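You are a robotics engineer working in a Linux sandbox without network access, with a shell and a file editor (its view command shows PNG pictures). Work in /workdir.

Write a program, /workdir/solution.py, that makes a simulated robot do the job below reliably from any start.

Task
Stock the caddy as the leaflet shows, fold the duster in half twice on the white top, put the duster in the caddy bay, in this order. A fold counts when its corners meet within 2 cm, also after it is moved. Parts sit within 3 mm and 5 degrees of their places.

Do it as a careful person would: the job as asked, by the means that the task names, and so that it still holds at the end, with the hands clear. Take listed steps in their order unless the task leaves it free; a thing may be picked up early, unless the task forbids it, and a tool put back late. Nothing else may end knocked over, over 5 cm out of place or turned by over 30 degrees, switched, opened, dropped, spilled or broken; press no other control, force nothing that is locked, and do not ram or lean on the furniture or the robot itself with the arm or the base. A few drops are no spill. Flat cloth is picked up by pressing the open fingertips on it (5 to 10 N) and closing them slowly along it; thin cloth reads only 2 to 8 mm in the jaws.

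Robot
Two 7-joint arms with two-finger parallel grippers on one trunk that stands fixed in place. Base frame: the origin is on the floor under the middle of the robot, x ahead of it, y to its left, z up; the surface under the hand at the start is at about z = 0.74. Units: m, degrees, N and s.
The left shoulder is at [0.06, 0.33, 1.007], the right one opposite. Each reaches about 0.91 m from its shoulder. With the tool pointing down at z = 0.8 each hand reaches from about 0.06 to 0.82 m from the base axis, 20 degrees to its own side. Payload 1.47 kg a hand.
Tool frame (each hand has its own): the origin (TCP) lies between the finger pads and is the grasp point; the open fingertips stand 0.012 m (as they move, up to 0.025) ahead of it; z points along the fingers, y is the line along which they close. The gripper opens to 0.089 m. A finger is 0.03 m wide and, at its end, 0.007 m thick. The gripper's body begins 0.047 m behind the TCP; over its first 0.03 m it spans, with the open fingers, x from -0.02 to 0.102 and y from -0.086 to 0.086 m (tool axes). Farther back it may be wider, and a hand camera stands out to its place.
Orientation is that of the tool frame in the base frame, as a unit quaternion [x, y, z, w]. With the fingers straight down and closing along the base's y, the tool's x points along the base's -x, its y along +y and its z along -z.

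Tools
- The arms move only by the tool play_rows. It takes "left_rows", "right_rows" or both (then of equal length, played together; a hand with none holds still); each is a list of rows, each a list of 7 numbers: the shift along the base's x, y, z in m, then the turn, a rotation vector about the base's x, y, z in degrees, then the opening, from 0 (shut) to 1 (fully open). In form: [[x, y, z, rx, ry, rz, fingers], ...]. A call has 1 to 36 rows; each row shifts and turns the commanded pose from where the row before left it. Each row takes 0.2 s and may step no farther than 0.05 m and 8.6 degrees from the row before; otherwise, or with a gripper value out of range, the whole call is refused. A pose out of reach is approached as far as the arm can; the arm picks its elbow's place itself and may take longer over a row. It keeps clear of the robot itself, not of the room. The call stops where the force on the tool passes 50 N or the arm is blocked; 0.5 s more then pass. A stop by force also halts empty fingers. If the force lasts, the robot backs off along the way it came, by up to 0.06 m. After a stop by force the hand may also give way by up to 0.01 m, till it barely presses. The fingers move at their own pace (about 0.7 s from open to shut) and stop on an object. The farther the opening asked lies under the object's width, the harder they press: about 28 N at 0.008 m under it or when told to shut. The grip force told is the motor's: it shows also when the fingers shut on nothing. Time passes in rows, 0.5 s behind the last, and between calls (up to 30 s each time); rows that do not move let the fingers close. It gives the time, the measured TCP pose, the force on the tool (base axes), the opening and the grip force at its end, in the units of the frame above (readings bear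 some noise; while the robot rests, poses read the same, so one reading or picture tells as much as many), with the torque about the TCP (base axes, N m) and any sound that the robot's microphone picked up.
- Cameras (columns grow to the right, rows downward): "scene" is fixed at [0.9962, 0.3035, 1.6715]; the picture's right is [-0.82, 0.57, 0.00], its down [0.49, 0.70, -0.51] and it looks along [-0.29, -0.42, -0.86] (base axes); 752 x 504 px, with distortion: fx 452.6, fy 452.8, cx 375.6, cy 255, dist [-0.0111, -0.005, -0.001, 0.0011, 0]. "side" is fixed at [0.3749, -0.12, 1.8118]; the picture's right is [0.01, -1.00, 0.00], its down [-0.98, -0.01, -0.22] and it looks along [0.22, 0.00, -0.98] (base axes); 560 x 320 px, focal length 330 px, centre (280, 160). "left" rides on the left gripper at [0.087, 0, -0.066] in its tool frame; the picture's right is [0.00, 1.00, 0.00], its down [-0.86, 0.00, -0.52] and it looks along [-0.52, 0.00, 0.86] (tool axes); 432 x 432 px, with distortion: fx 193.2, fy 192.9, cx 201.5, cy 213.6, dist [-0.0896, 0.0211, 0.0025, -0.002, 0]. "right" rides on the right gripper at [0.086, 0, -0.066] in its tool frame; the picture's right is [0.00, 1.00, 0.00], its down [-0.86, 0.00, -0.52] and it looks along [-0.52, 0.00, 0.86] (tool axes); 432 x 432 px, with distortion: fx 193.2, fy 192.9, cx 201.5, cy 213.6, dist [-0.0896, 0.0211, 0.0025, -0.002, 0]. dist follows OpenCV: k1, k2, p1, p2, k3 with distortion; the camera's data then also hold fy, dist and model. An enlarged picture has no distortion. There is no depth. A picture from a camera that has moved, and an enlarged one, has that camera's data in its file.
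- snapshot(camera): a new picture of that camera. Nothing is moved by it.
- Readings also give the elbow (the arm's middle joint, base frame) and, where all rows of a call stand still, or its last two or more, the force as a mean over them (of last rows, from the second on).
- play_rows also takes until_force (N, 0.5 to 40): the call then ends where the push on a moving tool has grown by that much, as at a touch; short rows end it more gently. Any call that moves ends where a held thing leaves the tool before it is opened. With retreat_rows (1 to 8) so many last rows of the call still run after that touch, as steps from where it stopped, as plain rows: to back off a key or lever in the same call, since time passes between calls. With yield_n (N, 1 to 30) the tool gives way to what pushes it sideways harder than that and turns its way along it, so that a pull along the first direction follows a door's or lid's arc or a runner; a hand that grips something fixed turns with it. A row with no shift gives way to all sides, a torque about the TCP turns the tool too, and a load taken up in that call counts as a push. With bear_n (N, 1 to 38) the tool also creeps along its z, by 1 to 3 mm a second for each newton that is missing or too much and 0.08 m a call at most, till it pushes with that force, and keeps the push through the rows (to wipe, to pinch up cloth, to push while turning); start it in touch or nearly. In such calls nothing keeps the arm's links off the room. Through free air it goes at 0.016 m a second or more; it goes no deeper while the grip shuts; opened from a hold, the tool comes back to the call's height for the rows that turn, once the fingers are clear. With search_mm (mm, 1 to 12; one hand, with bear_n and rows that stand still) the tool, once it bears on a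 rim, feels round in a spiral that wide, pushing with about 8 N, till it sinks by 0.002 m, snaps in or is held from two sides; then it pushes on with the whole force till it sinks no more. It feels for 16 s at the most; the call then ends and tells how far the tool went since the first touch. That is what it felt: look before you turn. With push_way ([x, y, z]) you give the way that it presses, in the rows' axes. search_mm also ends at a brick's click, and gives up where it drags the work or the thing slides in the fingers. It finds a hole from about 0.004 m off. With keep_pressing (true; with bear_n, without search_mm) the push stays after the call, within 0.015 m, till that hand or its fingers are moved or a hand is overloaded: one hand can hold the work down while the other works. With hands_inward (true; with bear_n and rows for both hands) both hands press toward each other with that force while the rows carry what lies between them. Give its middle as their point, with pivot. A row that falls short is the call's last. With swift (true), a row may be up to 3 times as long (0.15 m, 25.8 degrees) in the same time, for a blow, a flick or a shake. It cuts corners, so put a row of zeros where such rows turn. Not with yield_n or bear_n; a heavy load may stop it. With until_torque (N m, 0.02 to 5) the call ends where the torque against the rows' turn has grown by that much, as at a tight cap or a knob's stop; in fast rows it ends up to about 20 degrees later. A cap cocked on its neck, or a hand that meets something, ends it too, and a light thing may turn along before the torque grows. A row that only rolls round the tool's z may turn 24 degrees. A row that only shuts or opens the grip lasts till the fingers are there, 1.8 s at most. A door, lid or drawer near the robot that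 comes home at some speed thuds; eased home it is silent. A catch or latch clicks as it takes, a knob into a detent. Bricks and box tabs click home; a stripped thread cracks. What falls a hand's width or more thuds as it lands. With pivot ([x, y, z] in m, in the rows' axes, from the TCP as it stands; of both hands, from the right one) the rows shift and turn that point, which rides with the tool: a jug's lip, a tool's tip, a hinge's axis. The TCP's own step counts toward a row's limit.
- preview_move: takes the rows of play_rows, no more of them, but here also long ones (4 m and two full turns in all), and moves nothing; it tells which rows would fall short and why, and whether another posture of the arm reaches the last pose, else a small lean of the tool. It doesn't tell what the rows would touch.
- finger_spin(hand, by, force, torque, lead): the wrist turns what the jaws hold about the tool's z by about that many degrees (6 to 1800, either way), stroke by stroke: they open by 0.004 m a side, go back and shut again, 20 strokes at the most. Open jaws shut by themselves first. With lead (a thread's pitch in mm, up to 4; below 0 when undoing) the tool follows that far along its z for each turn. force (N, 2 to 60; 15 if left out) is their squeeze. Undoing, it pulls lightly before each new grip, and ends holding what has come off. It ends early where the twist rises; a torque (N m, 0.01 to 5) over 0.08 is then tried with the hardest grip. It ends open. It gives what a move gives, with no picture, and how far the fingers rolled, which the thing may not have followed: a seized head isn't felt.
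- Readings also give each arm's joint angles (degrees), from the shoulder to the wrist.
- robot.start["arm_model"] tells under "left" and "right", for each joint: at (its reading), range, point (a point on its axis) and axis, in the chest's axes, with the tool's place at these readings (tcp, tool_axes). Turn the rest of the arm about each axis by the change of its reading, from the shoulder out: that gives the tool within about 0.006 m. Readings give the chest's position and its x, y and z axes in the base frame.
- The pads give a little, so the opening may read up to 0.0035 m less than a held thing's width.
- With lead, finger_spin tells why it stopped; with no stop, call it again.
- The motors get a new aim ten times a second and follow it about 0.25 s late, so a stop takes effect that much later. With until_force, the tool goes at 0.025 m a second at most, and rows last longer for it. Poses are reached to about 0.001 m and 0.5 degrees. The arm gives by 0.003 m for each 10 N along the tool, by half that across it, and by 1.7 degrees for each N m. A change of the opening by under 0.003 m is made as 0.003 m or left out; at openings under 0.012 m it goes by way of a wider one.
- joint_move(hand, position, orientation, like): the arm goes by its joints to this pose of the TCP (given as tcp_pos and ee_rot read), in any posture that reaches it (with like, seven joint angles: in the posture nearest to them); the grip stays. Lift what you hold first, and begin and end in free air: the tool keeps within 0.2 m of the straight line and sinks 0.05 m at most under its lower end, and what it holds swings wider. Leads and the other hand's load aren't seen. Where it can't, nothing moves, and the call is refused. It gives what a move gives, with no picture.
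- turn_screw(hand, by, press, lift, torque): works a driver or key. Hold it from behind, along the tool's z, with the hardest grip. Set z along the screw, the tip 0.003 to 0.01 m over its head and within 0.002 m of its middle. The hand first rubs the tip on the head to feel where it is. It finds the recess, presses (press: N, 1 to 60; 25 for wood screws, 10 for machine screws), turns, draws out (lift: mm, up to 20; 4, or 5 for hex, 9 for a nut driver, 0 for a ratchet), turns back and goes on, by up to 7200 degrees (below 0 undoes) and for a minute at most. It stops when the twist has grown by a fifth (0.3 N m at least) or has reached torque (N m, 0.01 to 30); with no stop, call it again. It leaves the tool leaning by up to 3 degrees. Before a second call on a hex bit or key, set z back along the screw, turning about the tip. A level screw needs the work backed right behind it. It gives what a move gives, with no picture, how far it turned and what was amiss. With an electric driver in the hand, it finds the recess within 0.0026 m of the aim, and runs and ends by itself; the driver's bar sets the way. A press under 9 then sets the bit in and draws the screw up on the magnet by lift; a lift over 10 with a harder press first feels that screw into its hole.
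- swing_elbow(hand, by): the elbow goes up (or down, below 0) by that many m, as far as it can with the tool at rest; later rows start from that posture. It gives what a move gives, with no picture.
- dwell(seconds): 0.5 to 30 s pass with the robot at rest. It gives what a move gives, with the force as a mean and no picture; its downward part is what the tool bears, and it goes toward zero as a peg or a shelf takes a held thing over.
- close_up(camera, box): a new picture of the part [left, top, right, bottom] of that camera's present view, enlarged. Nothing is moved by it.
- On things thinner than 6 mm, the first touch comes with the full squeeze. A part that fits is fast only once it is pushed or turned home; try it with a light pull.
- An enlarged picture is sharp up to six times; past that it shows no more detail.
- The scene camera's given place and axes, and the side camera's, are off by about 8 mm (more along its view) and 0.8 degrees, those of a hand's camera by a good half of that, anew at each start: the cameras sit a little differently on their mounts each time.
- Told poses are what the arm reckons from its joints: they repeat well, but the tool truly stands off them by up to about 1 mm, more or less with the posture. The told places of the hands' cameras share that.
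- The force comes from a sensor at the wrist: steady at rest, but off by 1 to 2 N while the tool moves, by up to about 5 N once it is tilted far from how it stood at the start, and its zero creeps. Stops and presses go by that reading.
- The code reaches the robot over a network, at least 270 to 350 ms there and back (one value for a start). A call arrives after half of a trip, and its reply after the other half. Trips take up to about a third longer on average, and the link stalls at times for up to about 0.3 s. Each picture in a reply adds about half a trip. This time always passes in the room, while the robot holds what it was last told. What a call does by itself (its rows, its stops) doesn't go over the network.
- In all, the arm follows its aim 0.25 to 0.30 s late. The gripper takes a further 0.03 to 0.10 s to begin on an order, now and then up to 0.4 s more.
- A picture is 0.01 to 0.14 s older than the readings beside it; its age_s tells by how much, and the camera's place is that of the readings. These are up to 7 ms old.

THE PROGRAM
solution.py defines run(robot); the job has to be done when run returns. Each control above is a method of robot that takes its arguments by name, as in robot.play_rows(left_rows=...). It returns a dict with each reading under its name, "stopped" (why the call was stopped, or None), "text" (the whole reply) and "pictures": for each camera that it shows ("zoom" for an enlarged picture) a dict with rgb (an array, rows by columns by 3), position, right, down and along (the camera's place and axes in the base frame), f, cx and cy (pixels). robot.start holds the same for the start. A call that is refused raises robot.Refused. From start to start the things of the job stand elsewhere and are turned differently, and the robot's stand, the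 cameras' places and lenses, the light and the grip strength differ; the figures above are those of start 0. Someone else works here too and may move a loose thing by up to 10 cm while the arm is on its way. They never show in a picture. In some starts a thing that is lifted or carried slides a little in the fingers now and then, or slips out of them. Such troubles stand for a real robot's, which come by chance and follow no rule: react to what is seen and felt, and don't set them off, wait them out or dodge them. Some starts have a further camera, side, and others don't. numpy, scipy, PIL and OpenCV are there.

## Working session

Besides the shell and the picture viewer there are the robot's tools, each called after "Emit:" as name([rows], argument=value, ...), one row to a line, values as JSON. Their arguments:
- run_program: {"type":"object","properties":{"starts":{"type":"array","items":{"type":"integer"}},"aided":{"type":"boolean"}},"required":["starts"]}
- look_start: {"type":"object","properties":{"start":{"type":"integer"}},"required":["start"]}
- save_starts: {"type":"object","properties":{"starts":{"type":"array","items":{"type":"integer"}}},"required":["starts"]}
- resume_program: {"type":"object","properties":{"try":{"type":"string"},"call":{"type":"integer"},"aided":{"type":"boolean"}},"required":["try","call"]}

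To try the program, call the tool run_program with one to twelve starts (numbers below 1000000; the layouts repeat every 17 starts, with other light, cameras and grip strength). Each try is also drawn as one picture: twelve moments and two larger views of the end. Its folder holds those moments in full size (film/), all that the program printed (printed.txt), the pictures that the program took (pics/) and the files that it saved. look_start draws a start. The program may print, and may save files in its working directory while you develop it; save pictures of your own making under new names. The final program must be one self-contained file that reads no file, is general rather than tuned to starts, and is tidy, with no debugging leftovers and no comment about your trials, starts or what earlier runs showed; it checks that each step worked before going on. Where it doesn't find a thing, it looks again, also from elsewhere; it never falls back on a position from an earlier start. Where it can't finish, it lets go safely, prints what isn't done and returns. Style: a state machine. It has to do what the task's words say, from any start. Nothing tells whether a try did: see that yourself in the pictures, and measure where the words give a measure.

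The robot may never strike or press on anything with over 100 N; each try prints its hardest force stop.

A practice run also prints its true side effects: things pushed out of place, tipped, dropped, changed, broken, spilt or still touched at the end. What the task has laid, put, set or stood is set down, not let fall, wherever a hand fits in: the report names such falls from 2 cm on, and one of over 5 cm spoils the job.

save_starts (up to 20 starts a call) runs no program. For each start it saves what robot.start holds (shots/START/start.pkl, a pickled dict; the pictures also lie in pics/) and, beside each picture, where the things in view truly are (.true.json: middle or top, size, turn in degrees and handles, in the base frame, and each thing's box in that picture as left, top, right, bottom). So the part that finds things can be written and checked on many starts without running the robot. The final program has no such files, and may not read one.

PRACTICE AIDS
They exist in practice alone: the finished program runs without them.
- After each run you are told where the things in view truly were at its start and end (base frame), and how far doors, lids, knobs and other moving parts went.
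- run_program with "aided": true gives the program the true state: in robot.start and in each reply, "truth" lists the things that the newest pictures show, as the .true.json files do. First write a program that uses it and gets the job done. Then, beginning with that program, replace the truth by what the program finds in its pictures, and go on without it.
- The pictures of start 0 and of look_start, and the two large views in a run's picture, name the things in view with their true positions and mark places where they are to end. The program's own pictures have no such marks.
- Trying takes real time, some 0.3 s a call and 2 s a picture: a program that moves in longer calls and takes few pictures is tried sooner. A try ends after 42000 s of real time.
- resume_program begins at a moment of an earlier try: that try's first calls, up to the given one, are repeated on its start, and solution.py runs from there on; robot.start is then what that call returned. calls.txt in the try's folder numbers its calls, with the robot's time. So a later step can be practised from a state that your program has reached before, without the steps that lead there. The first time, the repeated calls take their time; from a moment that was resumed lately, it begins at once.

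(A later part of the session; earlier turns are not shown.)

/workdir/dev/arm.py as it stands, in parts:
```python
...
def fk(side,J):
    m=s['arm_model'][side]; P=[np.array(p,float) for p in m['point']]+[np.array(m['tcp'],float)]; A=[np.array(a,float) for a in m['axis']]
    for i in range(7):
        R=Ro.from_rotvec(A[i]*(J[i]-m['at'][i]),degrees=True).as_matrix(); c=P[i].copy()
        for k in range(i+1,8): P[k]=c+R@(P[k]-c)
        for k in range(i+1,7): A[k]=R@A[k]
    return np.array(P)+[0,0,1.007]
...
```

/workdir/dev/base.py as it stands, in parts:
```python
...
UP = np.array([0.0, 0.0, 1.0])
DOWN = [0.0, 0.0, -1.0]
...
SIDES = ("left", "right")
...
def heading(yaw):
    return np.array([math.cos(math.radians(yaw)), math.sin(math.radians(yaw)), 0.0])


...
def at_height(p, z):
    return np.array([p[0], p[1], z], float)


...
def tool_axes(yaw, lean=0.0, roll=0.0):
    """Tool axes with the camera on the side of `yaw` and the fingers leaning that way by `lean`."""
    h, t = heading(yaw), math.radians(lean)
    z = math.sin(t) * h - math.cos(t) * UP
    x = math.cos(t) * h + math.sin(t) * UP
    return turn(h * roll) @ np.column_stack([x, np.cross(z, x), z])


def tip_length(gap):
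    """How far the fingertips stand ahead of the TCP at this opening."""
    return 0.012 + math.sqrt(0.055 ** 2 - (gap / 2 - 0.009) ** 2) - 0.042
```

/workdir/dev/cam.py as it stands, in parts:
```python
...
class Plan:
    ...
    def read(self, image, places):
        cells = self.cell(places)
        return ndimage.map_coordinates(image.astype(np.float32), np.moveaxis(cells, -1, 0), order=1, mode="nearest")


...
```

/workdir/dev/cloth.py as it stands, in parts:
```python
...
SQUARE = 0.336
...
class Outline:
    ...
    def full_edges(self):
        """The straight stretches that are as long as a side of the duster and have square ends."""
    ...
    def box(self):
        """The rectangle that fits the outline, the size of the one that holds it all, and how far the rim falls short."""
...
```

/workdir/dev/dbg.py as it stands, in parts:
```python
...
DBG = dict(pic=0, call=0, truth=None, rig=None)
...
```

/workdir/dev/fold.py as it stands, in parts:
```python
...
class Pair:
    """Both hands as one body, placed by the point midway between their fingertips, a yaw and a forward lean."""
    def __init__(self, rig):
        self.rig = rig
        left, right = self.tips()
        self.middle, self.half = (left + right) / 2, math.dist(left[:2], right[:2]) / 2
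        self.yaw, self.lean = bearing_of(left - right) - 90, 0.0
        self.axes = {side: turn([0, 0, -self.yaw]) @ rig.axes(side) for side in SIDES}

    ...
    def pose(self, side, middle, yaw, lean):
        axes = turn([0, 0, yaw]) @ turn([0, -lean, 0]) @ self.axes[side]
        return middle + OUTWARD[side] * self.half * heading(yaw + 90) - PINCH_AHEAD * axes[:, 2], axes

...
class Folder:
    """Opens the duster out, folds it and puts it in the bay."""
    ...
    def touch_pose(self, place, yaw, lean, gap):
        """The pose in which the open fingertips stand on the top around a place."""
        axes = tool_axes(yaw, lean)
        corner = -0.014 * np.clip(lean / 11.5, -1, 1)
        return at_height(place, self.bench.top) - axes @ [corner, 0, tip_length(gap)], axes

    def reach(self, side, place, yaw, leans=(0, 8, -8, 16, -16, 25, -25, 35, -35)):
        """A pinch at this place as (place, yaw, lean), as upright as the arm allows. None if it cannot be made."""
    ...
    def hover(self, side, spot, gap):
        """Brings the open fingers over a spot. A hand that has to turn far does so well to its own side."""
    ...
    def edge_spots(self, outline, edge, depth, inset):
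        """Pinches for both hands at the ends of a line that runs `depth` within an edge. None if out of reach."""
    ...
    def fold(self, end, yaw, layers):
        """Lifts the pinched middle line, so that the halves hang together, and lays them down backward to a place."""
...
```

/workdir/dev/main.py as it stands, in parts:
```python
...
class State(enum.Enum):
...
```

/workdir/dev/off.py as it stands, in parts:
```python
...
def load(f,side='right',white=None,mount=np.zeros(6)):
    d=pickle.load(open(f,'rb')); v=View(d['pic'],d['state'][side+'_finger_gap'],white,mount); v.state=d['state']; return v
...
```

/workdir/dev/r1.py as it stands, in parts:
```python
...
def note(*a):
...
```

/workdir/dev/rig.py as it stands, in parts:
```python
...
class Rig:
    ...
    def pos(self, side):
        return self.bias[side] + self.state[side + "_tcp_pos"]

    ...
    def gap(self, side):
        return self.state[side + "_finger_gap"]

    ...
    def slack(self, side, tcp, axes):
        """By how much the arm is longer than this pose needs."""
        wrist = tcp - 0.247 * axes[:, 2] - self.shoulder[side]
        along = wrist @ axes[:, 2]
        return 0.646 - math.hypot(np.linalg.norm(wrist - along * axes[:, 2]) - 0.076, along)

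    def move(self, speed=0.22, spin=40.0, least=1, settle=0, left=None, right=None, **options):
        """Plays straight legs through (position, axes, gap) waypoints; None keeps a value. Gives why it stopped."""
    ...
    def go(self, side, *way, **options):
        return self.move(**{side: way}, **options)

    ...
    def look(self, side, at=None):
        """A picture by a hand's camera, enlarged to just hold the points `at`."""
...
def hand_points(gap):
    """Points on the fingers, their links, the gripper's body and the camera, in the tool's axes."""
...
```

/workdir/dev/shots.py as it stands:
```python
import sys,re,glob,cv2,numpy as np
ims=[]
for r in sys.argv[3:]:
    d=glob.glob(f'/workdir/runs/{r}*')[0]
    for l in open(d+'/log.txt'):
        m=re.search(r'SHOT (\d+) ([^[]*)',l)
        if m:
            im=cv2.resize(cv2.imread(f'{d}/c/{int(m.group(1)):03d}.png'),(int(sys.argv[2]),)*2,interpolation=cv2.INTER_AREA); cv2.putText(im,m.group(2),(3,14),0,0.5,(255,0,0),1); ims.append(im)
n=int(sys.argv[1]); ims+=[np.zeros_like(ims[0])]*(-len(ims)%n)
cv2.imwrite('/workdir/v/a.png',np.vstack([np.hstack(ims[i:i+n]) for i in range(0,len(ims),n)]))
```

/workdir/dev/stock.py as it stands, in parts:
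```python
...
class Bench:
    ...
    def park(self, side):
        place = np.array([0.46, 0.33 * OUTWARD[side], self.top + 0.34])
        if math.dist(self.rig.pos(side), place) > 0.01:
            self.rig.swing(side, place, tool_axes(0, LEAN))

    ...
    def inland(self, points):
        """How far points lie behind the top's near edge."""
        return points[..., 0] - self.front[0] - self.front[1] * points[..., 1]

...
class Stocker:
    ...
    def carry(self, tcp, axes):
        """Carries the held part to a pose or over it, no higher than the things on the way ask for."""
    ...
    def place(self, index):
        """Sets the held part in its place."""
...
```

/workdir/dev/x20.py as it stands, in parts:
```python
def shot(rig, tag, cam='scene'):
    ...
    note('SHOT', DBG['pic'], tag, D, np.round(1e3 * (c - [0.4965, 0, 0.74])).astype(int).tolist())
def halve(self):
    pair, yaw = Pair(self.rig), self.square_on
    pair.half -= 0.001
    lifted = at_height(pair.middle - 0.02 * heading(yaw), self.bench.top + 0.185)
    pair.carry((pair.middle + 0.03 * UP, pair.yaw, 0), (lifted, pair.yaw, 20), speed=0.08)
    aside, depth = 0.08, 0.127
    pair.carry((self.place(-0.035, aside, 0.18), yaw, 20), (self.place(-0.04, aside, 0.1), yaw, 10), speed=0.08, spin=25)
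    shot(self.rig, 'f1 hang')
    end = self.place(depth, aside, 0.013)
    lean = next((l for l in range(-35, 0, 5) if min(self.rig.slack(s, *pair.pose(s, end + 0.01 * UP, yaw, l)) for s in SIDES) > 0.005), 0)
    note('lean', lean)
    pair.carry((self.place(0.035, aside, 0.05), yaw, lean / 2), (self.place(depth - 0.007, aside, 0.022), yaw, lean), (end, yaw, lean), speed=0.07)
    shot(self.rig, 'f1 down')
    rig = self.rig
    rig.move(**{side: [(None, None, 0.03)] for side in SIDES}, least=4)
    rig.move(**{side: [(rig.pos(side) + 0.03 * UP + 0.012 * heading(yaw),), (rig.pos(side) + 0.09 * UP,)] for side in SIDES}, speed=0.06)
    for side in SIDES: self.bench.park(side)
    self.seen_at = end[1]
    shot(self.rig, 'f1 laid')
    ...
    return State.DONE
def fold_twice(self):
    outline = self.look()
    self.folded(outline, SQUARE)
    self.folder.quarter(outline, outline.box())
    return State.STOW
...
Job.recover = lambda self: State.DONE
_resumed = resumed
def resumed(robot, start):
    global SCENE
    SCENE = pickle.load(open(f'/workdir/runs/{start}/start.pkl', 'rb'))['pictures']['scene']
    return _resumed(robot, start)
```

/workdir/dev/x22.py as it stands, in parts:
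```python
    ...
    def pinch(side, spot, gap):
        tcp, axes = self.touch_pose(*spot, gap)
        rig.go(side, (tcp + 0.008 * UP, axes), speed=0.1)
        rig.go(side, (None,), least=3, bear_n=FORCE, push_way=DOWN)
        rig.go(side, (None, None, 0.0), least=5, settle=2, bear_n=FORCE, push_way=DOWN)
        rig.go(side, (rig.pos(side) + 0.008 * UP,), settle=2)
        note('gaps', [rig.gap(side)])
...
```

View /workdir/v/a.png

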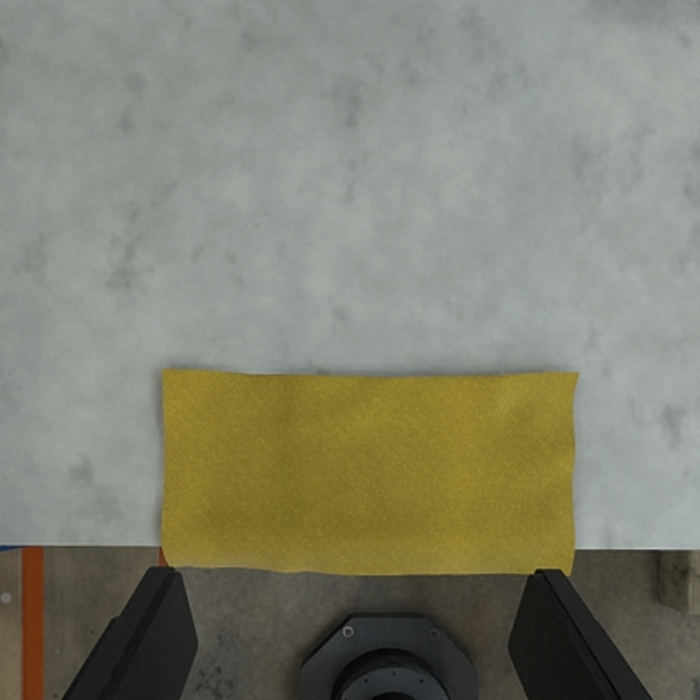

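```bash
cd /workdir/dev; sed -n 1,22p res.py; cat ll; grep -n "t[0-9.]*/" /workdir/runs/045_start3{1,2,3,5,9}/log.txt | grep -E ":(249|557|232|262|429|240|458) " | cut -c1-80
```

```text
def resumed(robot, start=3):
    class R: pass
    old = isinstance(start, int)
    R.start = pickle.load(open(f'/workdir/shots/{start}/start.pkl' if old else f'/workdir/runs/{start}/start.pkl', 'rb'))
    rig = Rig(R); rig.robot = robot; rig.state.update(robot.start)
    for s in SIDES: rig.asked[s] = rig.gap(s) if rig.gap(s) > 0.015 else 0.0
    b = Bench(rig)
    d = f'/workdir/runs/041_start{start}' if old else f'/workdir/runs/{start}'
    m = [x for x in (pickle.load(open(f, 'rb')) for f in sorted(glob.glob(d + '/c/m*.pkl'))[-6:]) if x['side'] == 'right'][-1]
    rig.mount['right'], rig.white['right'] = m['mount'], m['white']
    b.caddy = Caddy([0.857, -0.375, 0.768], 0.0); b.front = (0.5, 0.0)
    b.seated = {(k, i) for k in KINDS for i in k.seats}
    DBG['cloth'] = True; DBG['truth'] = robot.start.get('truth'); DBG['call'] = DBG.get('first', 188)
    return rig, b
import glob
def own():
    return np.array(duster()['own_corners'])
def pinch(rig, side, xy, yaw, lean=0, gap=0.05, top=0.74):
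    ax = tool_axes(yaw, lean)
    rig.travel(side, at_height(xy, top + 0.10), ax, gap, 0.93)
    rig.go(side, (at_height(xy, top + 0.04),))
#!/bin/bash
# compact log
cat $(ls -d /workdir/runs/$1 /workdir/runs/$1* 2>/dev/null | head -1)/log.txt | sed -E 's/ J\[[^]]*\]//g; s/ +/ /g; s/(\.[0-9]{3})[0-9]+/\1/g; s/play_ t/t/; s/\], \[/][/g; s/\b0\././g; s/, /,/g' | grep -E "${2:-.}" | cut -c1-${3:-190}
/workdir/runs/045_start31/log.txt:344:232 play_ t457.4/576 |l[0.6036 0.1698 0.76
/workdir/runs/045_start31/log.txt:354:240 play_ t482.6/674 |l[0.6063 0.1591 0.81
/workdir/runs/045_start31/log.txt:363:249 joint t508.4/740 |r[ 0.4609 -0.3296  1
/workdir/runs/045_start31/log.txt:384:262 play_ t543.8/825 |l[0.8471 0.0987 0.93
/workdir/runs/045_start31/log.txt:609:429 play_ t989.8/1998 |r[0.5736 0.0162 0.7
/workdir/runs/045_start31/log.txt:646:458 play_ t1083.3/2255 |r[0.5015 0.0783 0.
/workdir/runs/045_start31/log.txt:780:557 joint t1367.0/3121 |r[ 0.4597 -0.3299 
/workdir/runs/045_start32/log.txt:339:232 joint t454.6/647 |r[ 0.4627 -0.3306  1
/workdir/runs/045_start32/log.txt:354:240 play_ t470.0/660 |l[0.6939 0.1553 0.76
/workdir/runs/045_start32/log.txt:364:249 play_ t498.7/750 |l[0.5623 0.1965 0.88
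/workdir/runs/045_start32/log.txt:382:262 joint t529.9/772 |r[ 0.6545 -0.1411  0
/workdir/runs/045_start32/log.txt:606:429 play_ t920.7/1717 |l[0.6474 0.3273 0.8
/workdir/runs/045_start32/log.txt:644:458 play_ t1000.2/1927 |r[0.7127 0.0645 0.
/workdir/runs/045_start32/log.txt:777:557 play_ t1259.9/2637 |r[0.5024 0.0794 0.
/workdir/runs/045_start33/log.txt:347:232 play_ t438.7/508 |r[0.5429 0.0704 0.77
/workdir/runs/045_start33/log.txt:356:240 play_ t458.7/596 |l[0.7746 0.2436 0.85
/workdir/runs/045_start33/log.txt:373:249 play_ t478.7/611 |l[0.6064 0.1384 0.77
/workdir/runs/045_start33/log.txt:387:262 joint t518.5/728 |r[ 0.4603 -0.3314  1
/workdir/runs/045_start33/log.txt:616:429 joint t968.1/1890 |r[ 0.4605 -0.3311  
/workdir/runs/045_start35/log.txt:346:232 play_ t469.4/644 |l[0.5558 0.1527 1.12
/workdir/runs/045_start35/log.txt:354:240 joint t496.1/711 |r[ 0.4604 -0.3298  1
/workdir/runs/045_start35/log.txt:370:249 play_ t517.0/738 |l[0.6962 0.1537 0.76
/workdir/runs/045_start35/log.txt:387:262 joint t553.0/818 |r[ 0.4612 -0.3298  1
/workdir/runs/045_start35/log.txt:617:429 play_ t991.4/1924 |l[0.5814 0.237  0.8
/workdir/runs/045_start35/log.txt:657:458 play_ t1073.6/2134 |l[0.8506 0.1018 0.
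/workdir/runs/045_start39/log.txt:353:240 play_ t480.2/660 |l[0.5874 0.2957 0.77
/workdir/runs/045_start39/log.txt:380:262 joint t552.1/903 |l[0.4592 0.3297 1.07
/workdir/runs/045_start39/log.txt:610:429 play_ t1041.2/2287 |l[0.6429 0.3293 0.
/workdir/runs/045_start39/log.txt:650:458 joint t1118.9/2509 |r[ 0.4607 -0.3297 
/workdir/runs/045_start39/log.txt:786:557 play_ t1367.7/3072 |r[ 0.504  -0.3673 
```

```bash
cd /workdir/dev; python3 - <<'E'
src=open('/workdir/dev/x20.py').read()
head=src[:src.index("def halve")]
body='''def fold(self, aside, depth, tag):
    rig, pair, yaw = self.rig, Pair(self.rig), self.square_on
    pair.half -= 0.001
    lifted = at_height(pair.middle - 0.03 * heading(yaw), self.bench.top + 0.185)
    pair.carry((pair.middle + 0.03 * UP, pair.yaw, 0), (lifted, pair.yaw, 20 if abs(pair.yaw - yaw) < 45 else 0), speed=0.08)
    pair.carry((self.place(-0.035, aside, 0.18), yaw, 20), (self.place(-0.04, aside, 0.1), yaw, 10), speed=0.08, spin=25)
    shot(self.rig, tag + ' hang')
    end = self.place(depth, aside, 0.013)
    lean = next((l for l in range(-25, 20, 5) if min(self.rig.slack(s, *pair.pose(s, end + 0.01 * UP, yaw, l)) for s in SIDES) > 0.005), 20)
    note('lean', lean)
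    pair.carry((self.place(0.035, aside, 0.05), yaw, lean / 2), (self.place(depth - 0.007, aside, 0.022), yaw, lean), (end, yaw, lean), speed=0.07)
    rig.move(**{side: [(None, None, 0.03)] for side in SIDES}, least=4)
    rig.move(**{side: [(rig.pos(side) + 0.03 * UP + 0.012 * heading(yaw),), (rig.pos(side) + 0.09 * UP,)] for side in SIDES}, speed=0.06)
    for side in SIDES: self.bench.park(side)
    self.seen_at = end[1]
    shot(self.rig, tag + ' laid')
Folder.fold = fold
def quarter(self, outline, box):
    rig, near, far = self.rig, self.other, self.main
    way = heading(box.yaw)
    crest = box.middle + (box.size[0] / 2 - 0.015) * way
    rim = crest - (SQUARE / 2 - 0.015) * way
    note('rim', self.bench.inland(rim), box.size)
    spots = {far: self.reach(far, crest, box.yaw, (0, 4, 8, 12, 16, 20)),
             near: self.reach(near, rim + max(0.018, 0.013 - self.bench.inland(rim)) * way, box.yaw + 180 * self.out, (-25,))}
    gaps = {far: 0.044, near: GAP}
    for side in spots: self.hover(side, spots[side], gaps[side])
    self.disturbed = True
    for side in spots:
        tcp, axes = self.touch_pose(*spots[side], gaps[side])
        rig.go(side, (tcp + 0.008 * UP, axes), speed=0.1)
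        rig.go(side, (None,), least=3, bear_n=FORCE, push_way=DOWN)
        rig.go(side, (None, None, 0.0), least=5, settle=2, bear_n=FORCE, push_way=DOWN)
        rig.go(side, (rig.pos(side) + 0.008 * UP,), settle=2)
        note('gaps', [1e3 * rig.gap(side)])
        shot(rig, 'f2 held')
    self.fold(-0.04, DEPTH2, 'f2')
Folder.quarter = quarter
GAP, FORCE, DEPTH1, DEPTH2 = 0.046, 8, 0.16, 0.16
def fold_once(self):
    folder, outline = self.folder, self.look()
    for edge in outline.full_edges():
        spots = folder.edge_spots(outline, edge, SQUARE / 2, 0.013)
        if spots and edge.inward[0] > 0.95:
            folder.pinch(outline, spots, 0.044)
            folder.fold(0.0, DEPTH1, 'f1')
            return State.FOLD_TWICE
    return State.DONE
'''
tail=src[src.index("def fold_twice"):src.index("_resumed = resumed")]+'''_resumed = resumed
TIMES = {508: (31, 249), 1367: (31, 557), 454: (32, 232), 518: (33, 262), 968: (33, 429), 496: (35, 240), 1118: (39, 458)}
def resumed(robot, start):
    global SCENE
    t = robot.start['time_s']
    k = min(TIMES, key=lambda k: abs(k - t))
    if abs(k - t) < 3: start, DBG['first'] = '045_start%d' % TIMES[k][0], TIMES[k][1]
    SCENE = pickle.load(open(f'/workdir/runs/{start}/start.pkl', 'rb'))['pictures']['scene']
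    return _resumed(robot, start)
'''
open('/workdir/dev/x23.py','w').write(head+body+tail)
E
./gx 045_start31 249 FOLD_ONCE x23.py
```

```text
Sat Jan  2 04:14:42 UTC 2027
```

Emit:
resume_program(try="045_start31", call=249, aided=true)

```text
start 31: the program ran to its end; ended at 640 s after 53 calls; force stops 0; side effects: none; picture: runs/053_start31/film.png
truly, at the start (base frame, m): spare capacitor middle [0.552, -0.203, 0.766], turned -100.0 degrees; spare capacitor middle [0.628, -0.201, 0.766], turned -102.0 degrees; spare capacitor middle [0.653, -0.119, 0.766], turned -87.0 degrees; spare capacitor middle [0.656, 0.033, 0.766], turned -95.0 degrees; spare capacitor middle [0.713, -0.129, 0.766], turned -98.0 degrees; spare bearing middle [0.582, -0.145, 0.745], turned -76.0 degrees; spare bearing middle [0.719, -0.061, 0.745], turned -113.0 degrees; spare bearing middle [0.657, -0.068, 0.745], turned -64.0 degrees; rubber bobbin middle [0.568, -0.008, 0.753], turned -118.0 degrees; rubber bobbin middle [0.698, -0.202, 0.753], turned -98.0 degrees; duster middle [0.671, 0.211, 0.761], its own corners [[0.72, 0.25, 0.741], [0.786, 0.159, 0.742], [0.646, 0.246, 0.792], [0.588, 0.315, 0.744]], 22% lying open; white top top [0.845, -0.065, 0.74], turned -90.0 degrees; caddy bay top [0.649, -0.375, 0.746], turned -90.0 degrees; wooden caddy middle [0.71, -0.375, 0.769], turned -90.0 degrees
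truly, at the end (base frame, m): spare capacitor middle [0.857, -0.424, 0.772], turned -110.0 degrees; spare capacitor middle [0.857, -0.472, 0.772], turned -110.0 degrees; spare capacitor middle [0.857, -0.28, 0.772], turned -98.0 degrees; spare capacitor middle [0.856, -0.328, 0.772], turned -112.0 degrees; spare capacitor middle [0.857, -0.375, 0.772], turned -106.0 degrees; spare bearing middle [0.799, -0.28, 0.773], turned -85.0 degrees; spare bearing middle [0.799, -0.328, 0.773], turned -126.0 degrees; spare bearing middle [0.798, -0.376, 0.773], turned -77.0 degrees; rubber bobbin middle [0.798, -0.472, 0.781], turned -135.0 degrees; rubber bobbin middle [0.798, -0.423, 0.781], turned -105.0 degrees; duster middle [0.616, 0.002, 0.752], its own corners [[0.515, 0.039, 0.756], [0.528, 0.032, 0.741], [0.538, 0.049, 0.742], [0.544, 0.064, 0.741]], 16% lying open; white top top [0.845, -0.065, 0.74], turned -90.0 degrees; caddy bay top [0.649, -0.375, 0.746], turned -90.0 degrees; wooden caddy middle [0.71, -0.375, 0.769], turned -90.0 degrees
Done: the caddy is stocked and the duster lies folded in its bay.
```

```bash
cd /workdir/dev; python3 shots.py 6 260 053; ./ll 053 "SHOT|gaps|spot|moved|TROUB|rror|lean|rim|box" 260
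```

```text
 # gaps [.002,.002]
 # SHOT 266 f1 hang [11,39,329,331,333,334] [[-48,-142,-54][-11,-145,-48][-11,189,-50][-22,186,-51]]
 # lean -15
 # SHOT 272 f1 laid [1,9,333,334,336,337] [[13,-147,8][18,-150,1][9,187,1][9,186,2]]
 # box [.587 .019] .476 [.166 .333] [.173 .336] .004
 # rim .006 [.166 .333]
 # gaps [4.4]
 # SHOT 283 f2 held [2,9,325,326,328,329] [[26,-142,8][30,-145,1][24,184,1][23,183,3]]
 # gaps [6.0]
 # SHOT 288 f2 held [8,15,281,283,296,298] [[10,-129,8][14,-131,1][10,167,1][8,152,3]]
 # SHOT 293 f2 hang [2,8,9,27,30,31] [[-21,-3,13][-11,22,0][-12,24,1][-17,23,7]]
 # lean -15
 # SHOT 299 f2 laid [16,20,21,29,36,41] [[19,39,16][32,32,1][42,49,2][48,64,1]]
 # box [.624 .010] 41.818 [.123 .184] [.138 .197] .041
```

View /workdir/v/a.png

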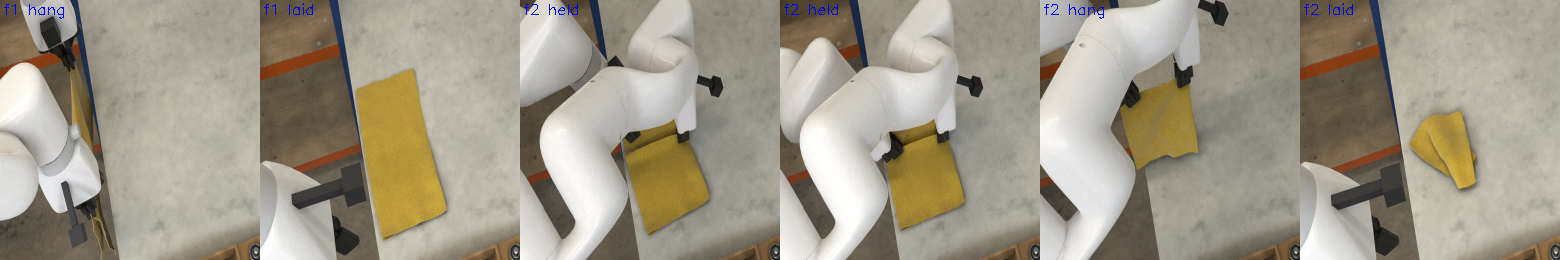

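```bash
cd /workdir/dev; grep -E "^(28[4-9]|29[0-7]) " /workdir/runs/053*/log.txt | sed -E 's/F\[[^]]*\]//g' | cut -c1-420
```

```text
284 play_ t593.5/174 |l[0.5233 0.0189 0.7744]  g44.8/0 J[106, 68, -72, 119, 81, 39, 172]  
285 play_ t595.0/180 |l[0.5241 0.0185 0.7694]  g45.6/2 J[106, 68, -71, 118, 82, 38, 172]  
286 play_ t603.3/216 |l[0.5256 0.0197 0.7704]  g6.8/6 J[106, 68, -71, 118, 82, 38, 172]  
287 play_ t604.9/226 |l[0.5243 0.0195 0.7723]  g6.0/3 J[106, 68, -71, 119, 81, 38, 172]  
289 play_ t609.8/250 |l[0.4952 0.0189 0.9444]  g6.0/3 J[117, 76, -103, 120, 73, 69, 176] |r[0.6254 0.0207 0.9463]  g4.4/24 J[10, 50, 45, 57, -33, 84, 45]  
290 play_ t611.5/256 |l[0.4939 0.0172 0.9447]  g6.0/3 J[114, 87, -108, 119, 81, 79, 175] |r[0.6233 0.0242 0.9471]  g4.4/23 J[3, 58, 66, 56, -51, 90, 48]  ['left hand out of reach, approached as far as the arm can: row 1 (row 1: joint 7 at its end (1 is at the shoulder); short by 0.003 m and 3.0 degrees)']
291 play_ t612.6/260 |l[0.4941 0.0176 0.9447]  g5.6/3 J[109, 100, -115, 118, 89, 91, 175] |r[0.6194 0.0206 0.9469]  g4.4/24 J[2, 58, 66, 58, -51, 90, 44]  ['left hand out of reach, approached as far as the arm can: row 1 (row 1: joint 7 at its end (1 is at the shoulder); short by 0.003 m and 3.0 degrees)']
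292 play_ t613.8/264 |l[0.4933 0.0172 0.9286]  g5.6/3 J[109, 99, -113, 118, 89, 92, 175] |r[0.6188 0.0206 0.9318]  g4.4/23 J[3, 60, 66, 56, -50, 91, 43]  
294 play_ t620.0/295 |l[0.661  0.0483 0.7752]  g4.4/28 J[48, 90, -91, 60, 113, 110, 85] |r[ 0.6627 -0.0793  0.775 ]  g4.4/24 J[5, 74, 46, 40, -37, 90, 122]  
295 play_ t623.6/323 |l[0.6614 0.0478 0.7779]  g30.0/0 J[48, 89, -91, 60, 113, 110, 85] |r[ 0.6626 -0.0801  0.7729]  g30.4/0 J[5, 74, 46, 41, -37, 90, 122]  
296 play_ t626.4/328 |l[0.6615 0.0495 0.8626]  g30.0/0 J[46, 82, -94, 58, 110, 115, 88] |r[ 0.662  -0.0799  0.8635]  g30.4/0 J[18, 67, 8, 29, -1, 99, 112]  
297 joint t629.9/330 |l[0.4593 0.3292 1.08  ]  g30.0/0 J[6, -38, -5, 143, -6, 45, 5]  
```

```bash
cd /workdir/dev; cat > t20.py <<'E'
exec(open('/workdir/dev/base.py').read()); exec(open('/workdir/dev/cam.py').read()); exec(open('/workdir/dev/rig.py').read())
def touch(place,yaw,lean,gap):
    axes=tool_axes(yaw,lean); corner=-0.014*np.clip(lean/11.5,-1,1)
    return np.array(place)-axes@[corner,0,tip_length(gap)],axes
for ny,nl in ((180,-25),(0,30),(0,35),(0,40),(0,45),(0,50)):
  for fl in (4,12,20):
    poses=[touch([0.52,0,0],ny,nl,0.046),touch([0.655,0,0],0,fl,0.044)]
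    hands=[t+hand_points(0.05)@a.T for t,a in poses]; wr=[t-np.linspace(0.1,0.25,4)[:,None]*a[:,2] for t,a in poses]
    print(ny,nl,fl,[round(np.linalg.norm(a[:,None]-b,axis=-1).min(),3) for a,b in (hands,wr)],end=' | ')
  print()
E
python3 t20.py; sed -n 59,64p base.py
```

```text
180 -25 4 [np.float64(0.05), np.float64(0.171)] | 180 -25 12 [np.float64(0.039), np.float64(0.162)] | 180 -25 20 [np.float64(0.024), np.float64(0.138)] | 
0 30 4 [np.float64(0.016), np.float64(0.181)] | 0 30 12 [np.float64(0.013), np.float64(0.172)] | 0 30 20 [np.float64(0.023), np.float64(0.149)] | 
0 35 4 [np.float64(0.022), np.float64(0.191)] | 0 35 12 [np.float64(0.009), np.float64(0.183)] | 0 35 20 [np.float64(0.013), np.float64(0.159)] | 
0 40 4 [np.float64(0.028), np.float64(0.201)] | 0 40 12 [np.float64(0.017), np.float64(0.193)] | 0 40 20 [np.float64(0.009), np.float64(0.17)] | 
0 45 4 [np.float64(0.038), np.float64(0.21)] | 0 45 12 [np.float64(0.028), np.float64(0.202)] | 0 45 20 [np.float64(0.016), np.float64(0.18)] | 
0 50 4 [np.float64(0.049), np.float64(0.219)] | 0 50 12 [np.float64(0.04), np.float64(0.211)] | 0 50 20 [np.float64(0.027), np.float64(0.191)] | 
def tip_length(gap):
    """How far the fingertips stand ahead of the TCP at this opening."""
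    return 0.012 + math.sqrt(0.055 ** 2 - (gap / 2 - 0.009) ** 2) - 0.042
```

```bash
cd /workdir/dev; python3 - <<'E'
s=open('x23.py').read()
s=s.replace("box.yaw + 180 * self.out","box.yaw + 174 * self.out")
s=s.replace("""    pair.carry((pair.middle + 0.03 * UP, pair.yaw, 0), (lifted, pair.yaw, 20 if abs(pair.yaw - yaw) < 45 else 0), speed=0.08)
""","""    across = abs(pair.yaw - yaw) > 45
    pair.carry((pair.middle + 0.03 * UP, pair.yaw, 0), (lifted, pair.yaw - 12 * self.out * across, 0 if across else 20), speed=0.08)
    if across: pair.carry((self.place(0.03, aside, 0.185), yaw, 20), speed=0.08, spin=25)
""")
s=s.replace("rig.go(side, (rig.pos(side) + 0.008 * UP,), settle=2)","rig.go(side, (rig.pos(side) + 0.008 * UP,), settle=6)")
open('x23.py','w').write(s)
E
./gx 045_start31 272 FOLD_TWICE x23.py
cat > rr <<'E'
#!/bin/bash
# rr N cols px: report on run N
cd /workdir/dev; python3 shots.py ${2:-6} ${3:-260} $1; ./ll $1 "SHOT|gaps|spot|moved|TROUB|rror|lean|rim|box|short|VARI" 200
E
chmod +x rr
```

```text
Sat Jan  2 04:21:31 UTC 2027
```

Emit:
resume_program(try="053_start31", call=272, aided=true)

```text
start 31: the program ran to its end; ended at 644 s after 30 calls; force stops 0; side effects: none; picture: runs/054_start31/film.png
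truly, at the start (base frame, m): spare capacitor middle [0.552, -0.203, 0.766], turned -100.0 degrees; spare capacitor middle [0.628, -0.201, 0.766], turned -102.0 degrees; spare capacitor middle [0.653, -0.119, 0.766], turned -87.0 degrees; spare capacitor middle [0.656, 0.033, 0.766], turned -95.0 degrees; spare capacitor middle [0.713, -0.129, 0.766], turned -98.0 degrees; spare bearing middle [0.582, -0.145, 0.745], turned -76.0 degrees; spare bearing middle [0.719, -0.061, 0.745], turned -113.0 degrees; spare bearing middle [0.657, -0.068, 0.745], turned -64.0 degrees; rubber bobbin middle [0.568, -0.008, 0.753], turned -118.0 degrees; rubber bobbin middle [0.698, -0.202, 0.753], turned -98.0 degrees; duster middle [0.671, 0.211, 0.761], its own corners [[0.72, 0.25, 0.741], [0.786, 0.159, 0.742], [0.646, 0.246, 0.792], [0.588, 0.315, 0.744]], 22% lying open; white top top [0.845, -0.065, 0.74], turned -90.0 degrees; caddy bay top [0.649, -0.375, 0.746], turned -90.0 degrees; wooden caddy middle [0.71, -0.375, 0.769], turned -90.0 degrees
truly, at the end (base frame, m): spare capacitor middle [0.857, -0.424, 0.772], turned -110.0 degrees; spare capacitor middle [0.857, -0.472, 0.772], turned -110.0 degrees; spare capacitor middle [0.857, -0.28, 0.772], turned -98.0 degrees; spare capacitor middle [0.856, -0.328, 0.772], turned -112.0 degrees; spare capacitor middle [0.857, -0.375, 0.772], turned -106.0 degrees; spare bearing middle [0.799, -0.28, 0.773], turned -85.0 degrees; spare bearing middle [0.799, -0.328, 0.773], turned -126.0 degrees; spare bearing middle [0.798, -0.376, 0.773], turned -77.0 degrees; rubber bobbin middle [0.798, -0.472, 0.781], turned -135.0 degrees; rubber bobbin middle [0.798, -0.423, 0.781], turned -105.0 degrees; duster middle [0.587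, -0.009, 0.744], its own corners [[0.507, 0.072, 0.75], [0.506, 0.068, 0.745], [0.508, 0.068, 0.743], [0.517, 0.075, 0.741]], 26% lying open; white top top [0.845, -0.065, 0.74], turned -90.0 degrees; caddy bay top [0.649, -0.375, 0.746], turned -90.0 degrees; wooden caddy middle [0.71, -0.375, 0.769], turned -90.0 degrees
Done: the caddy is stocked and the duster lies folded in its bay.
```

```bash
cd /workdir/dev; ./rr 054 4 300
```

```text
 # box [.586 .019] .271 [.167 .334 ] [.172 .34 ] .005
 # rim .005 [.167 .334 ]
 # gaps [4.8]
 # SHOT 283 f2 held [2,9,325,326,328,329] [[26,-142,8][30,-145,1][23,184,1][23,183,3]]
 # gaps [4.4]
 # SHOT 288 f2 held [7,10,282,284,292,294] [[9,-127,6][14,-129,2][8,165,1][6,155,3]]
290 t610.1/223 |l[.493 .005 .944] F[ .7 .2 -1. ] g4.4/28 |r[.618 .028 .947] F[-.4 .4 .1] g4.8/20 ['left hand out of reach,approached as far as the arm can: row 6 (row 6: joint 7 at its end (1 is at th
291 t611.5/230 |l[.493 .006 .945] F[ .8 .3 -1.1] g4.4/28 |r[.615 .024 .947] F[-.2 .3 . ] g4.8/20 ['left hand out of reach,approached as far as the arm can: row 1 (row 1: joint 7 at its end (1 is at th
 # SHOT 293 f2 hang [2,11,13,16,20,21] [[-50,72,-52][-35,63,-63][-34,64,-62][-34,69,-52]]
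 # lean -15
 # SHOT 299 f2 laid [3,6,8,12,14,14] [[11,72,10][10,68,5][12,68,3][21,75,1]]
 # box [ .589 -.011] -.681 [.167 .167] [.172 .168] .002
```

View /workdir/v/a.png

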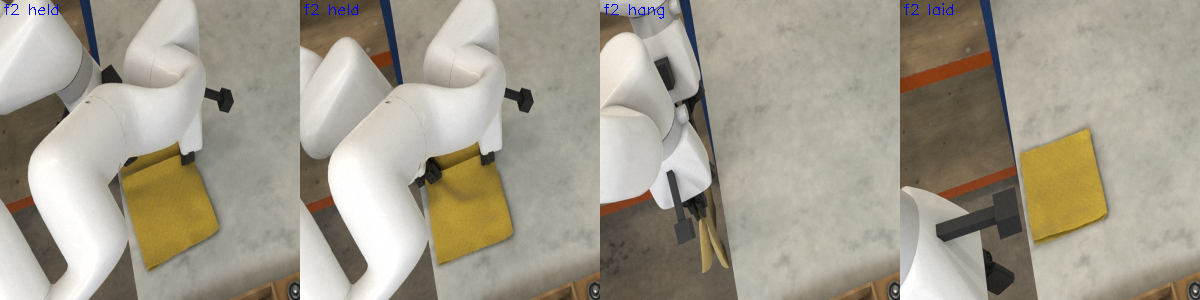

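```bash
cd /workdir/dev; cat arm.py; grep -E "^(27[4-9]|28[0-9]|29[0-7]) " /workdir/runs/054*/log.txt | sed -E 's/F\[[^]]*\]//g' | cut -c1-200
```

```text
import pickle,numpy as np,re,glob,sys
from scipy.spatial.transform import Rotation as Ro
s=pickle.load(open('../runs/045_start30/start.pkl','rb'))
def fk(side,J):
    m=s['arm_model'][side]; P=[np.array(p,float) for p in m['point']]+[np.array(m['tcp'],float)]; A=[np.array(a,float) for a in m['axis']]
    for i in range(7):
        R=Ro.from_rotvec(A[i]*(J[i]-m['at'][i]),degrees=True).as_matrix(); c=P[i].copy()
        for k in range(i+1,8): P[k]=c+R@(P[k]-c)
        for k in range(i+1,7): A[k]=R@A[k]
    return np.array(P)+[0,0,1.007]
if __name__=='__main__':
    np.set_printoptions(precision=3,suppress=True,linewidth=200)
    for J in ([126,-36,-94,102,-37,77,-140],[74,-37,-56,120,-24,63,-77],[62,-38,-46,128,-21,58,-55],[98,-45,-89,107,-35,39,23],[104,-66,-81,109,-69,72,38],[113,-65,-63,88,-48,79,64],[121,-75,-98,104,-85,72,46]):
        P=fk('left',J); print(J,P[2],P[3],P[4],P[6])
    def ray(cam,u,v,z):
        p=s['pictures'][cam]; d=np.array(p['along'])+(u-p['cx'])/p['f']*np.array(p['right'])+(v-p['cy'])/p['f']*np.array(p['down']); return p['position']+d*(z-p['position'][2])/d[2]
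    H=s['pictures']['side']['rgb'].shape[0]/380
    for u,v in ((917,800),(895,860),(763,712)):
        print([ray('side',(u-760)*H,(v-480)*H,z) for z in (0,0.8)])
    for run in sorted(glob.glob('../runs/045_*')):
        best={}
        st=''
        for l in open(run+'/log.txt'):
            if 'STATE' in l: st=l.split()[2]
            for h,J in re.findall(r'\|([lr])\[[^|]*?J(\[[^]]*\])',l):
                side='left' if h=='l' else 'right'; P=fk(side,eval(J)); y=np.abs(P[2:7,1]); i=y.argmax()
                if y[i]>best.get((h,),(0,))[0]: best[(h,)]=(round(y[i],3),P[2+i].round(2).tolist(),l.split()[0],st[:6])
        print(run[-2:],*best.values())
274 pic right 
275 play_ t572.9/117 |r[0.6557 0.0211 0.845 ]  g44.0/0 J[9, 62, 46, 55, -40, 77, 46]  
276 play_ t576.9/119 |l[0.4936 0.1589 0.8868]  g45.6/0 J[-8, 6, 30, 125, -4, 50, 124]  
277 play_ t581.7/122 |l[0.4921 0.1101 0.8571]  g45.6/0 J[117, 41, -84, 138, 66, 28, 159]  
278 play_ t583.3/122 |l[0.5234 0.0176 0.846 ]  g45.6/0 J[107, 50, -73, 122, 64, 34, 171]  
279 play_ t585.9/126 |r[0.6551 0.0204 0.7714]  g44.0/0 J[8, 67, 45, 59, -45, 69, 48]  
280 play_ t587.4/129 |r[0.6556 0.0209 0.7663]  g44.4/0 J[8, 68, 45, 59, -45, 69, 48]  
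281 play_ t591.3/143 |r[0.6565 0.0211 0.7674]  g4.8/21 J[8, 68, 45, 58, -44, 69, 48]  
282 play_ t593.7/151 |r[0.6544 0.0202 0.769 ]  g4.8/20 J[8, 67, 45, 59, -44, 68, 48]  
284 play_ t596.1/159 |l[0.523  0.018  0.7749]  g45.6/0 J[100, 54, -61, 120, 73, 26, 166]  
285 play_ t597.6/163 |l[0.5241 0.0187 0.7684]  g45.6/0 J[98, 54, -60, 120, 75, 25, 165]  
286 play_ t601.5/180 |l[0.525  0.0178 0.7699]  g4.4/28 J[98, 54, -60, 120, 74, 25, 165]  
287 play_ t603.8/191 |l[0.5238 0.0184 0.7723]  g4.4/28 J[99, 54, -60, 120, 74, 25, 165]  
289 play_ t607.9/214 |l[0.4953 0.0332 0.9443]  g4.4/28 J[124, 38, -94, 128, 52, 39, 164] |r[0.6226 0.0083 0.9461]  g4.8/20 J[4, 49, 49, 62, -35, 82, 58]  
290 play_ t610.1/223 |l[0.4931 0.0058 0.9448]  g4.4/28 J[108, 101, -116, 116, 90, 93, 175] |r[0.6182 0.0285 0.9473]  g4.8/20 J[6, 52, 52, 59, -38, 84, 38]  ['left hand out of reach, approached as far 
291 play_ t611.5/230 |l[0.4931 0.0062 0.9451]  g4.4/28 J[108, 101, -116, 116, 89, 93, 175] |r[0.6152 0.0245 0.9476]  g4.8/20 J[4, 51, 53, 61, -37, 84, 34]  ['left hand out of reach, approached as far 
292 play_ t618.1/256 |l[0.4538 0.0486 0.859 ]  g4.4/28 J[106, 96, -105, 135, 110, 109, 60] |r[ 0.4532 -0.0778  0.8615]  g4.8/20 J[-34, 10, 69, 134, -25, 37, 144]  
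294 play_ t623.2/279 |l[0.6626 0.0479 0.7737]  g4.8/28 J[42, 90, -91, 52, 114, 112, 81] |r[ 0.6618 -0.0794  0.7743]  g4.8/20 J[6, 72, 41, 42, -32, 88, 123]  
295 play_ t626.1/290 |l[0.663  0.0477 0.7746]  g30.0/0 J[42, 90, -91, 52, 114, 112, 82] |r[ 0.6619 -0.0798  0.7742]  g30.0/0 J[6, 72, 41, 43, -32, 88, 123]  
296 play_ t628.8/292 |l[0.6626 0.0482 0.8616]  g30.0/0 J[40, 82, -93, 49, 111, 117, 85] |r[ 0.6615 -0.0799  0.8635]  g30.0/0 J[17, 65, 14, 32, -6, 97, 115]  
297 joint t632.5/294 |l[0.4592 0.3298 1.0802]  g30.0/0 J[7, -38, -5, 143, -6, 45, 5]  
```

```bash
cd /workdir/dev; sed -i 's/self.yaw, self.lean = bearing_of(left - right) - 90, 0.0/self.yaw, self.lean = wrap(bearing_of(left - right) - 90), 0.0/' fold.py
python3 - <<'E'
from arm import *
for J in ([117,41,-84,138,66,28,159],[124,38,-94,128,52,39,164],[100,54,-61,120,73,26,166],[106,96,-105,135,110,109,60],[42,90,-91,52,114,112,81],[-8,6,30,125,-4,50,124]):
    print(fk('left',J)[2:6].round(2).tolist())
s=open('x23.py').read()
s=s.replace("folder.fold(0.0, DEPTH1, 'f1')","folder.fold(0.03, DEPTH1, 'f1')")
s=s.replace("pair.yaw - 12 * self.out * across","pair.yaw")
s=s.replace("    if across: pair.carry((self.place(0.03, aside, 0.185), yaw, 20), speed=0.08, spin=25)\n","    if across: pair.carry((self.place(0.03, aside, 0.185), yaw, 20), speed=0.08, spin=25)\n")
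open('x23.py','w').write(s)
E
./gx 045_start31 249 FOLD_ONCE x23.py
```

```text
[[-0.03, 0.16, 1.23], [0.02, 0.13, 1.22], [0.32, 0.1, 1.05], [0.32, 0.1, 1.05]]
[[-0.04, 0.18, 1.24], [0.0, 0.15, 1.24], [0.33, 0.07, 1.14], [0.33, 0.07, 1.14]]
[[0.02, 0.1, 1.18], [0.06, 0.07, 1.16], [0.35, 0.01, 0.97], [0.35, 0.01, 0.97]]
[[-0.02, 0.05, 0.98], [0.03, 0.03, 0.99], [0.35, 0.13, 1.09], [0.35, 0.13, 1.09]]
[[0.28, 0.13, 1.01], [0.31, 0.17, 1.01], [0.66, 0.16, 1.01], [0.66, 0.16, 1.01]]
[[0.09, 0.33, 1.3], [0.14, 0.31, 1.29], [0.42, 0.19, 1.13], [0.42, 0.19, 1.13]]
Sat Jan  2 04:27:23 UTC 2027
```

Emit:
resume_program(try="045_start32", call=232, aided=true)

```text
start 32: the program ran to its end; ended at 590 s after 53 calls; force stops 0; side effects: none; picture: runs/055_start32/film.png
truly, at the start (base frame, m): spare capacitor middle [0.549, -0.18, 0.766], turned -81.0 degrees; spare capacitor middle [0.623, -0.212, 0.766], turned -97.0 degrees; spare capacitor middle [0.572, -0.08, 0.766], turned -71.0 degrees; spare capacitor middle [0.648, -0.065, 0.766], turned -79.0 degrees; spare capacitor middle [0.717, -0.15, 0.766], turned -108.0 degrees; spare bearing middle [0.539, -0.13, 0.745], turned -90.0 degrees; spare bearing middle [0.646, -0.133, 0.745], turned -81.0 degrees; spare bearing middle [0.736, 0.015, 0.745], turned -97.0 degrees; rubber bobbin middle [0.547, -0.019, 0.753], turned -89.0 degrees; rubber bobbin middle [0.784, -0.167, 0.753], turned -115.0 degrees; duster middle [0.671, 0.211, 0.761], its own corners [[0.72, 0.25, 0.741], [0.786, 0.159, 0.742], [0.646, 0.246, 0.792], [0.588, 0.315, 0.744]], 22% lying open; white top top [0.845, -0.065, 0.74], turned -90.0 degrees; caddy bay top [0.649, -0.375, 0.746], turned -90.0 degrees
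truly, at the end (base frame, m): spare capacitor middle [0.854, -0.327, 0.772], turned -88.0 degrees; spare capacitor middle [0.855, -0.278, 0.772], turned -103.0 degrees; spare capacitor middle [0.854, -0.375, 0.772], turned -82.0 degrees; spare capacitor middle [0.854, -0.422, 0.772], turned -93.0 degrees; spare capacitor middle [0.853, -0.471, 0.772], turned -114.0 degrees; spare bearing middle [0.796, -0.326, 0.773], turned -103.0 degrees; spare bearing middle [0.796, -0.278, 0.773], turned -90.0 degrees; spare bearing middle [0.796, -0.375, 0.773], turned -109.0 degrees; rubber bobbin middle [0.796, -0.422, 0.781], turned -106.0 degrees; rubber bobbin middle [0.795, -0.471, 0.781], turned -123.0 degrees; duster middle [0.566, -0.04, 0.75], its own corners [[0.511, 0.071, 0.748], [0.457, -0.067, 0.729], [0.547, -0.043, 0.741], [0.511, 0.063, 0.741]], 31% lying open; white top top [0.845, -0.065, 0.74], turned -90.0 degrees; caddy bay top [0.648, -0.374, 0.746], turned -90.0 degrees; wooden caddy middle [0.708, -0.375, 0.769], turned -90.0 degrees
Done: the caddy is stocked and the duster lies folded in its bay.
```

Emit:
resume_program(try="045_start33", call=262, aided=true)

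```text
start 33: the program ran to its end; ended at 649 s after 49 calls; force stops 0; side effects: none; picture: runs/056_start33/film.png
truly, at the start (base frame, m): spare capacitor middle [0.656, -0.096, 0.766], turned -75.0 degrees; spare capacitor middle [0.649, -0.203, 0.766], turned -90.0 degrees; spare capacitor middle [0.693, -0.012, 0.766], turned -108.0 degrees; spare capacitor middle [0.675, 0.042, 0.766], turned -58.0 degrees; spare capacitor middle [0.707, -0.139, 0.766], turned -62.0 degrees; spare bearing middle [0.555, -0.141, 0.745], turned -88.0 degrees; spare bearing middle [0.62, -0.151, 0.745], turned -77.0 degrees; spare bearing middle [0.719, -0.071, 0.745], turned -111.0 degrees; rubber bobbin middle [0.588, -0.086, 0.753], turned -58.0 degrees; rubber bobbin middle [0.81, -0.178, 0.753], turned -115.0 degrees; duster middle [0.671, 0.211, 0.761], its own corners [[0.72, 0.25, 0.741], [0.786, 0.159, 0.742], [0.646, 0.246, 0.792], [0.588, 0.315, 0.744]], 22% lying open; white top top [0.845, -0.065, 0.74], turned -90.0 degrees; caddy bay top [0.649, -0.375, 0.746], turned -90.0 degrees; wooden caddy middle [0.71, -0.375, 0.769], turned -90.0 degrees
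truly, at the end (base frame, m): spare capacitor middle [0.859, -0.326, 0.772], turned -88.0 degrees; spare capacitor middle [0.859, -0.375, 0.772], turned -98.0 degrees; spare capacitor middle [0.859, -0.422, 0.772], turned -120.0 degrees; spare capacitor middle [0.859, -0.278, 0.772], turned -75.0 degrees; spare capacitor middle [0.858, -0.471, 0.772], turned -69.0 degrees; spare bearing middle [0.801, -0.278, 0.773], turned -104.0 degrees; spare bearing middle [0.8, -0.374, 0.773], turned -78.0 degrees; spare bearing middle [0.801, -0.327, 0.773], turned -123.0 degrees; rubber bobbin middle [0.801, -0.47, 0.781], turned -69.0 degrees; rubber bobbin middle [0.8, -0.422, 0.781], turned -122.0 degrees; duster middle [0.587, -0.006, 0.744], its own corners [[0.509, 0.073, 0.751], [0.51, 0.071, 0.748], [0.509, 0.072, 0.743], [0.516, 0.076, 0.741]], 26% lying open; white top top [0.845, -0.065, 0.74], turned -90.0 degrees; caddy bay top [0.651, -0.374, 0.746], turned -90.0 degrees; wooden caddy middle [0.712, -0.374, 0.769], turned -90.0 degrees
Done: the caddy is stocked and the duster lies folded in its bay.
```

Emit:
resume_program(try="045_start35", call=240, aided=true)

```text
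start 35: the program ran to its end; ended at 630 s after 52 calls; force stops 0; side effects: none; picture: runs/057_start35/film.png
truly, at the start (base frame, m): spare capacitor middle [0.579, -0.215, 0.766], turned -86.0 degrees; spare capacitor middle [0.614, -0.169, 0.766], turned -72.0 degrees; spare capacitor middle [0.562, -0.079, 0.766], turned -84.0 degrees; spare capacitor middle [0.717, 0.067, 0.766], turned -66.0 degrees; spare capacitor middle [0.699, -0.122, 0.766], turned -102.0 degrees; spare bearing middle [0.687, -0.037, 0.745], turned -79.0 degrees; spare bearing middle [0.759, -0.164, 0.745], turned -69.0 degrees; spare bearing middle [0.75, 0.007, 0.745], turned -61.0 degrees; rubber bobbin middle [0.647, 0.057, 0.753], turned -66.0 degrees; rubber bobbin middle [0.703, -0.19, 0.753], turned -94.0 degrees; duster middle [0.671, 0.211, 0.761], its own corners [[0.72, 0.25, 0.741], [0.786, 0.159, 0.742], [0.646, 0.246, 0.792], [0.588, 0.315, 0.744]], 22% lying open; white top top [0.845, -0.065, 0.74], turned -90.0 degrees; caddy bay top [0.649, -0.375, 0.746], turned -90.0 degrees
truly, at the end (base frame, m): spare capacitor middle [0.857, -0.423, 0.772], turned -84.0 degrees; spare capacitor middle [0.857, -0.375, 0.772], turned -78.0 degrees; spare capacitor middle [0.857, -0.327, 0.772], turned -96.0 degrees; spare capacitor middle [0.857, -0.472, 0.772], turned -38.0 degrees; spare capacitor middle [0.857, -0.279, 0.772], turned -111.0 degrees; spare bearing middle [0.799, -0.375, 0.773], turned -89.0 degrees; spare bearing middle [0.799, -0.279, 0.773], turned -77.0 degrees; spare bearing middle [0.799, -0.328, 0.773], turned -73.0 degrees; rubber bobbin middle [0.798, -0.471, 0.781], turned -84.0 degrees; rubber bobbin middle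 [0.798, -0.423, 0.781], turned -104.0 degrees; duster middle [0.586, -0.008, 0.744], its own corners [[0.504, 0.07, 0.751], [0.507, 0.07, 0.743], [0.508, 0.069, 0.742], [0.512, 0.071, 0.741]], 26% lying open; white top top [0.845, -0.065, 0.74], turned -90.0 degrees; caddy bay top [0.649, -0.375, 0.746], turned -90.0 degrees; wooden caddy middle [0.71, -0.375, 0.769], turned -90.0 degrees
Done: the caddy is stocked and the duster lies folded in its bay.
```

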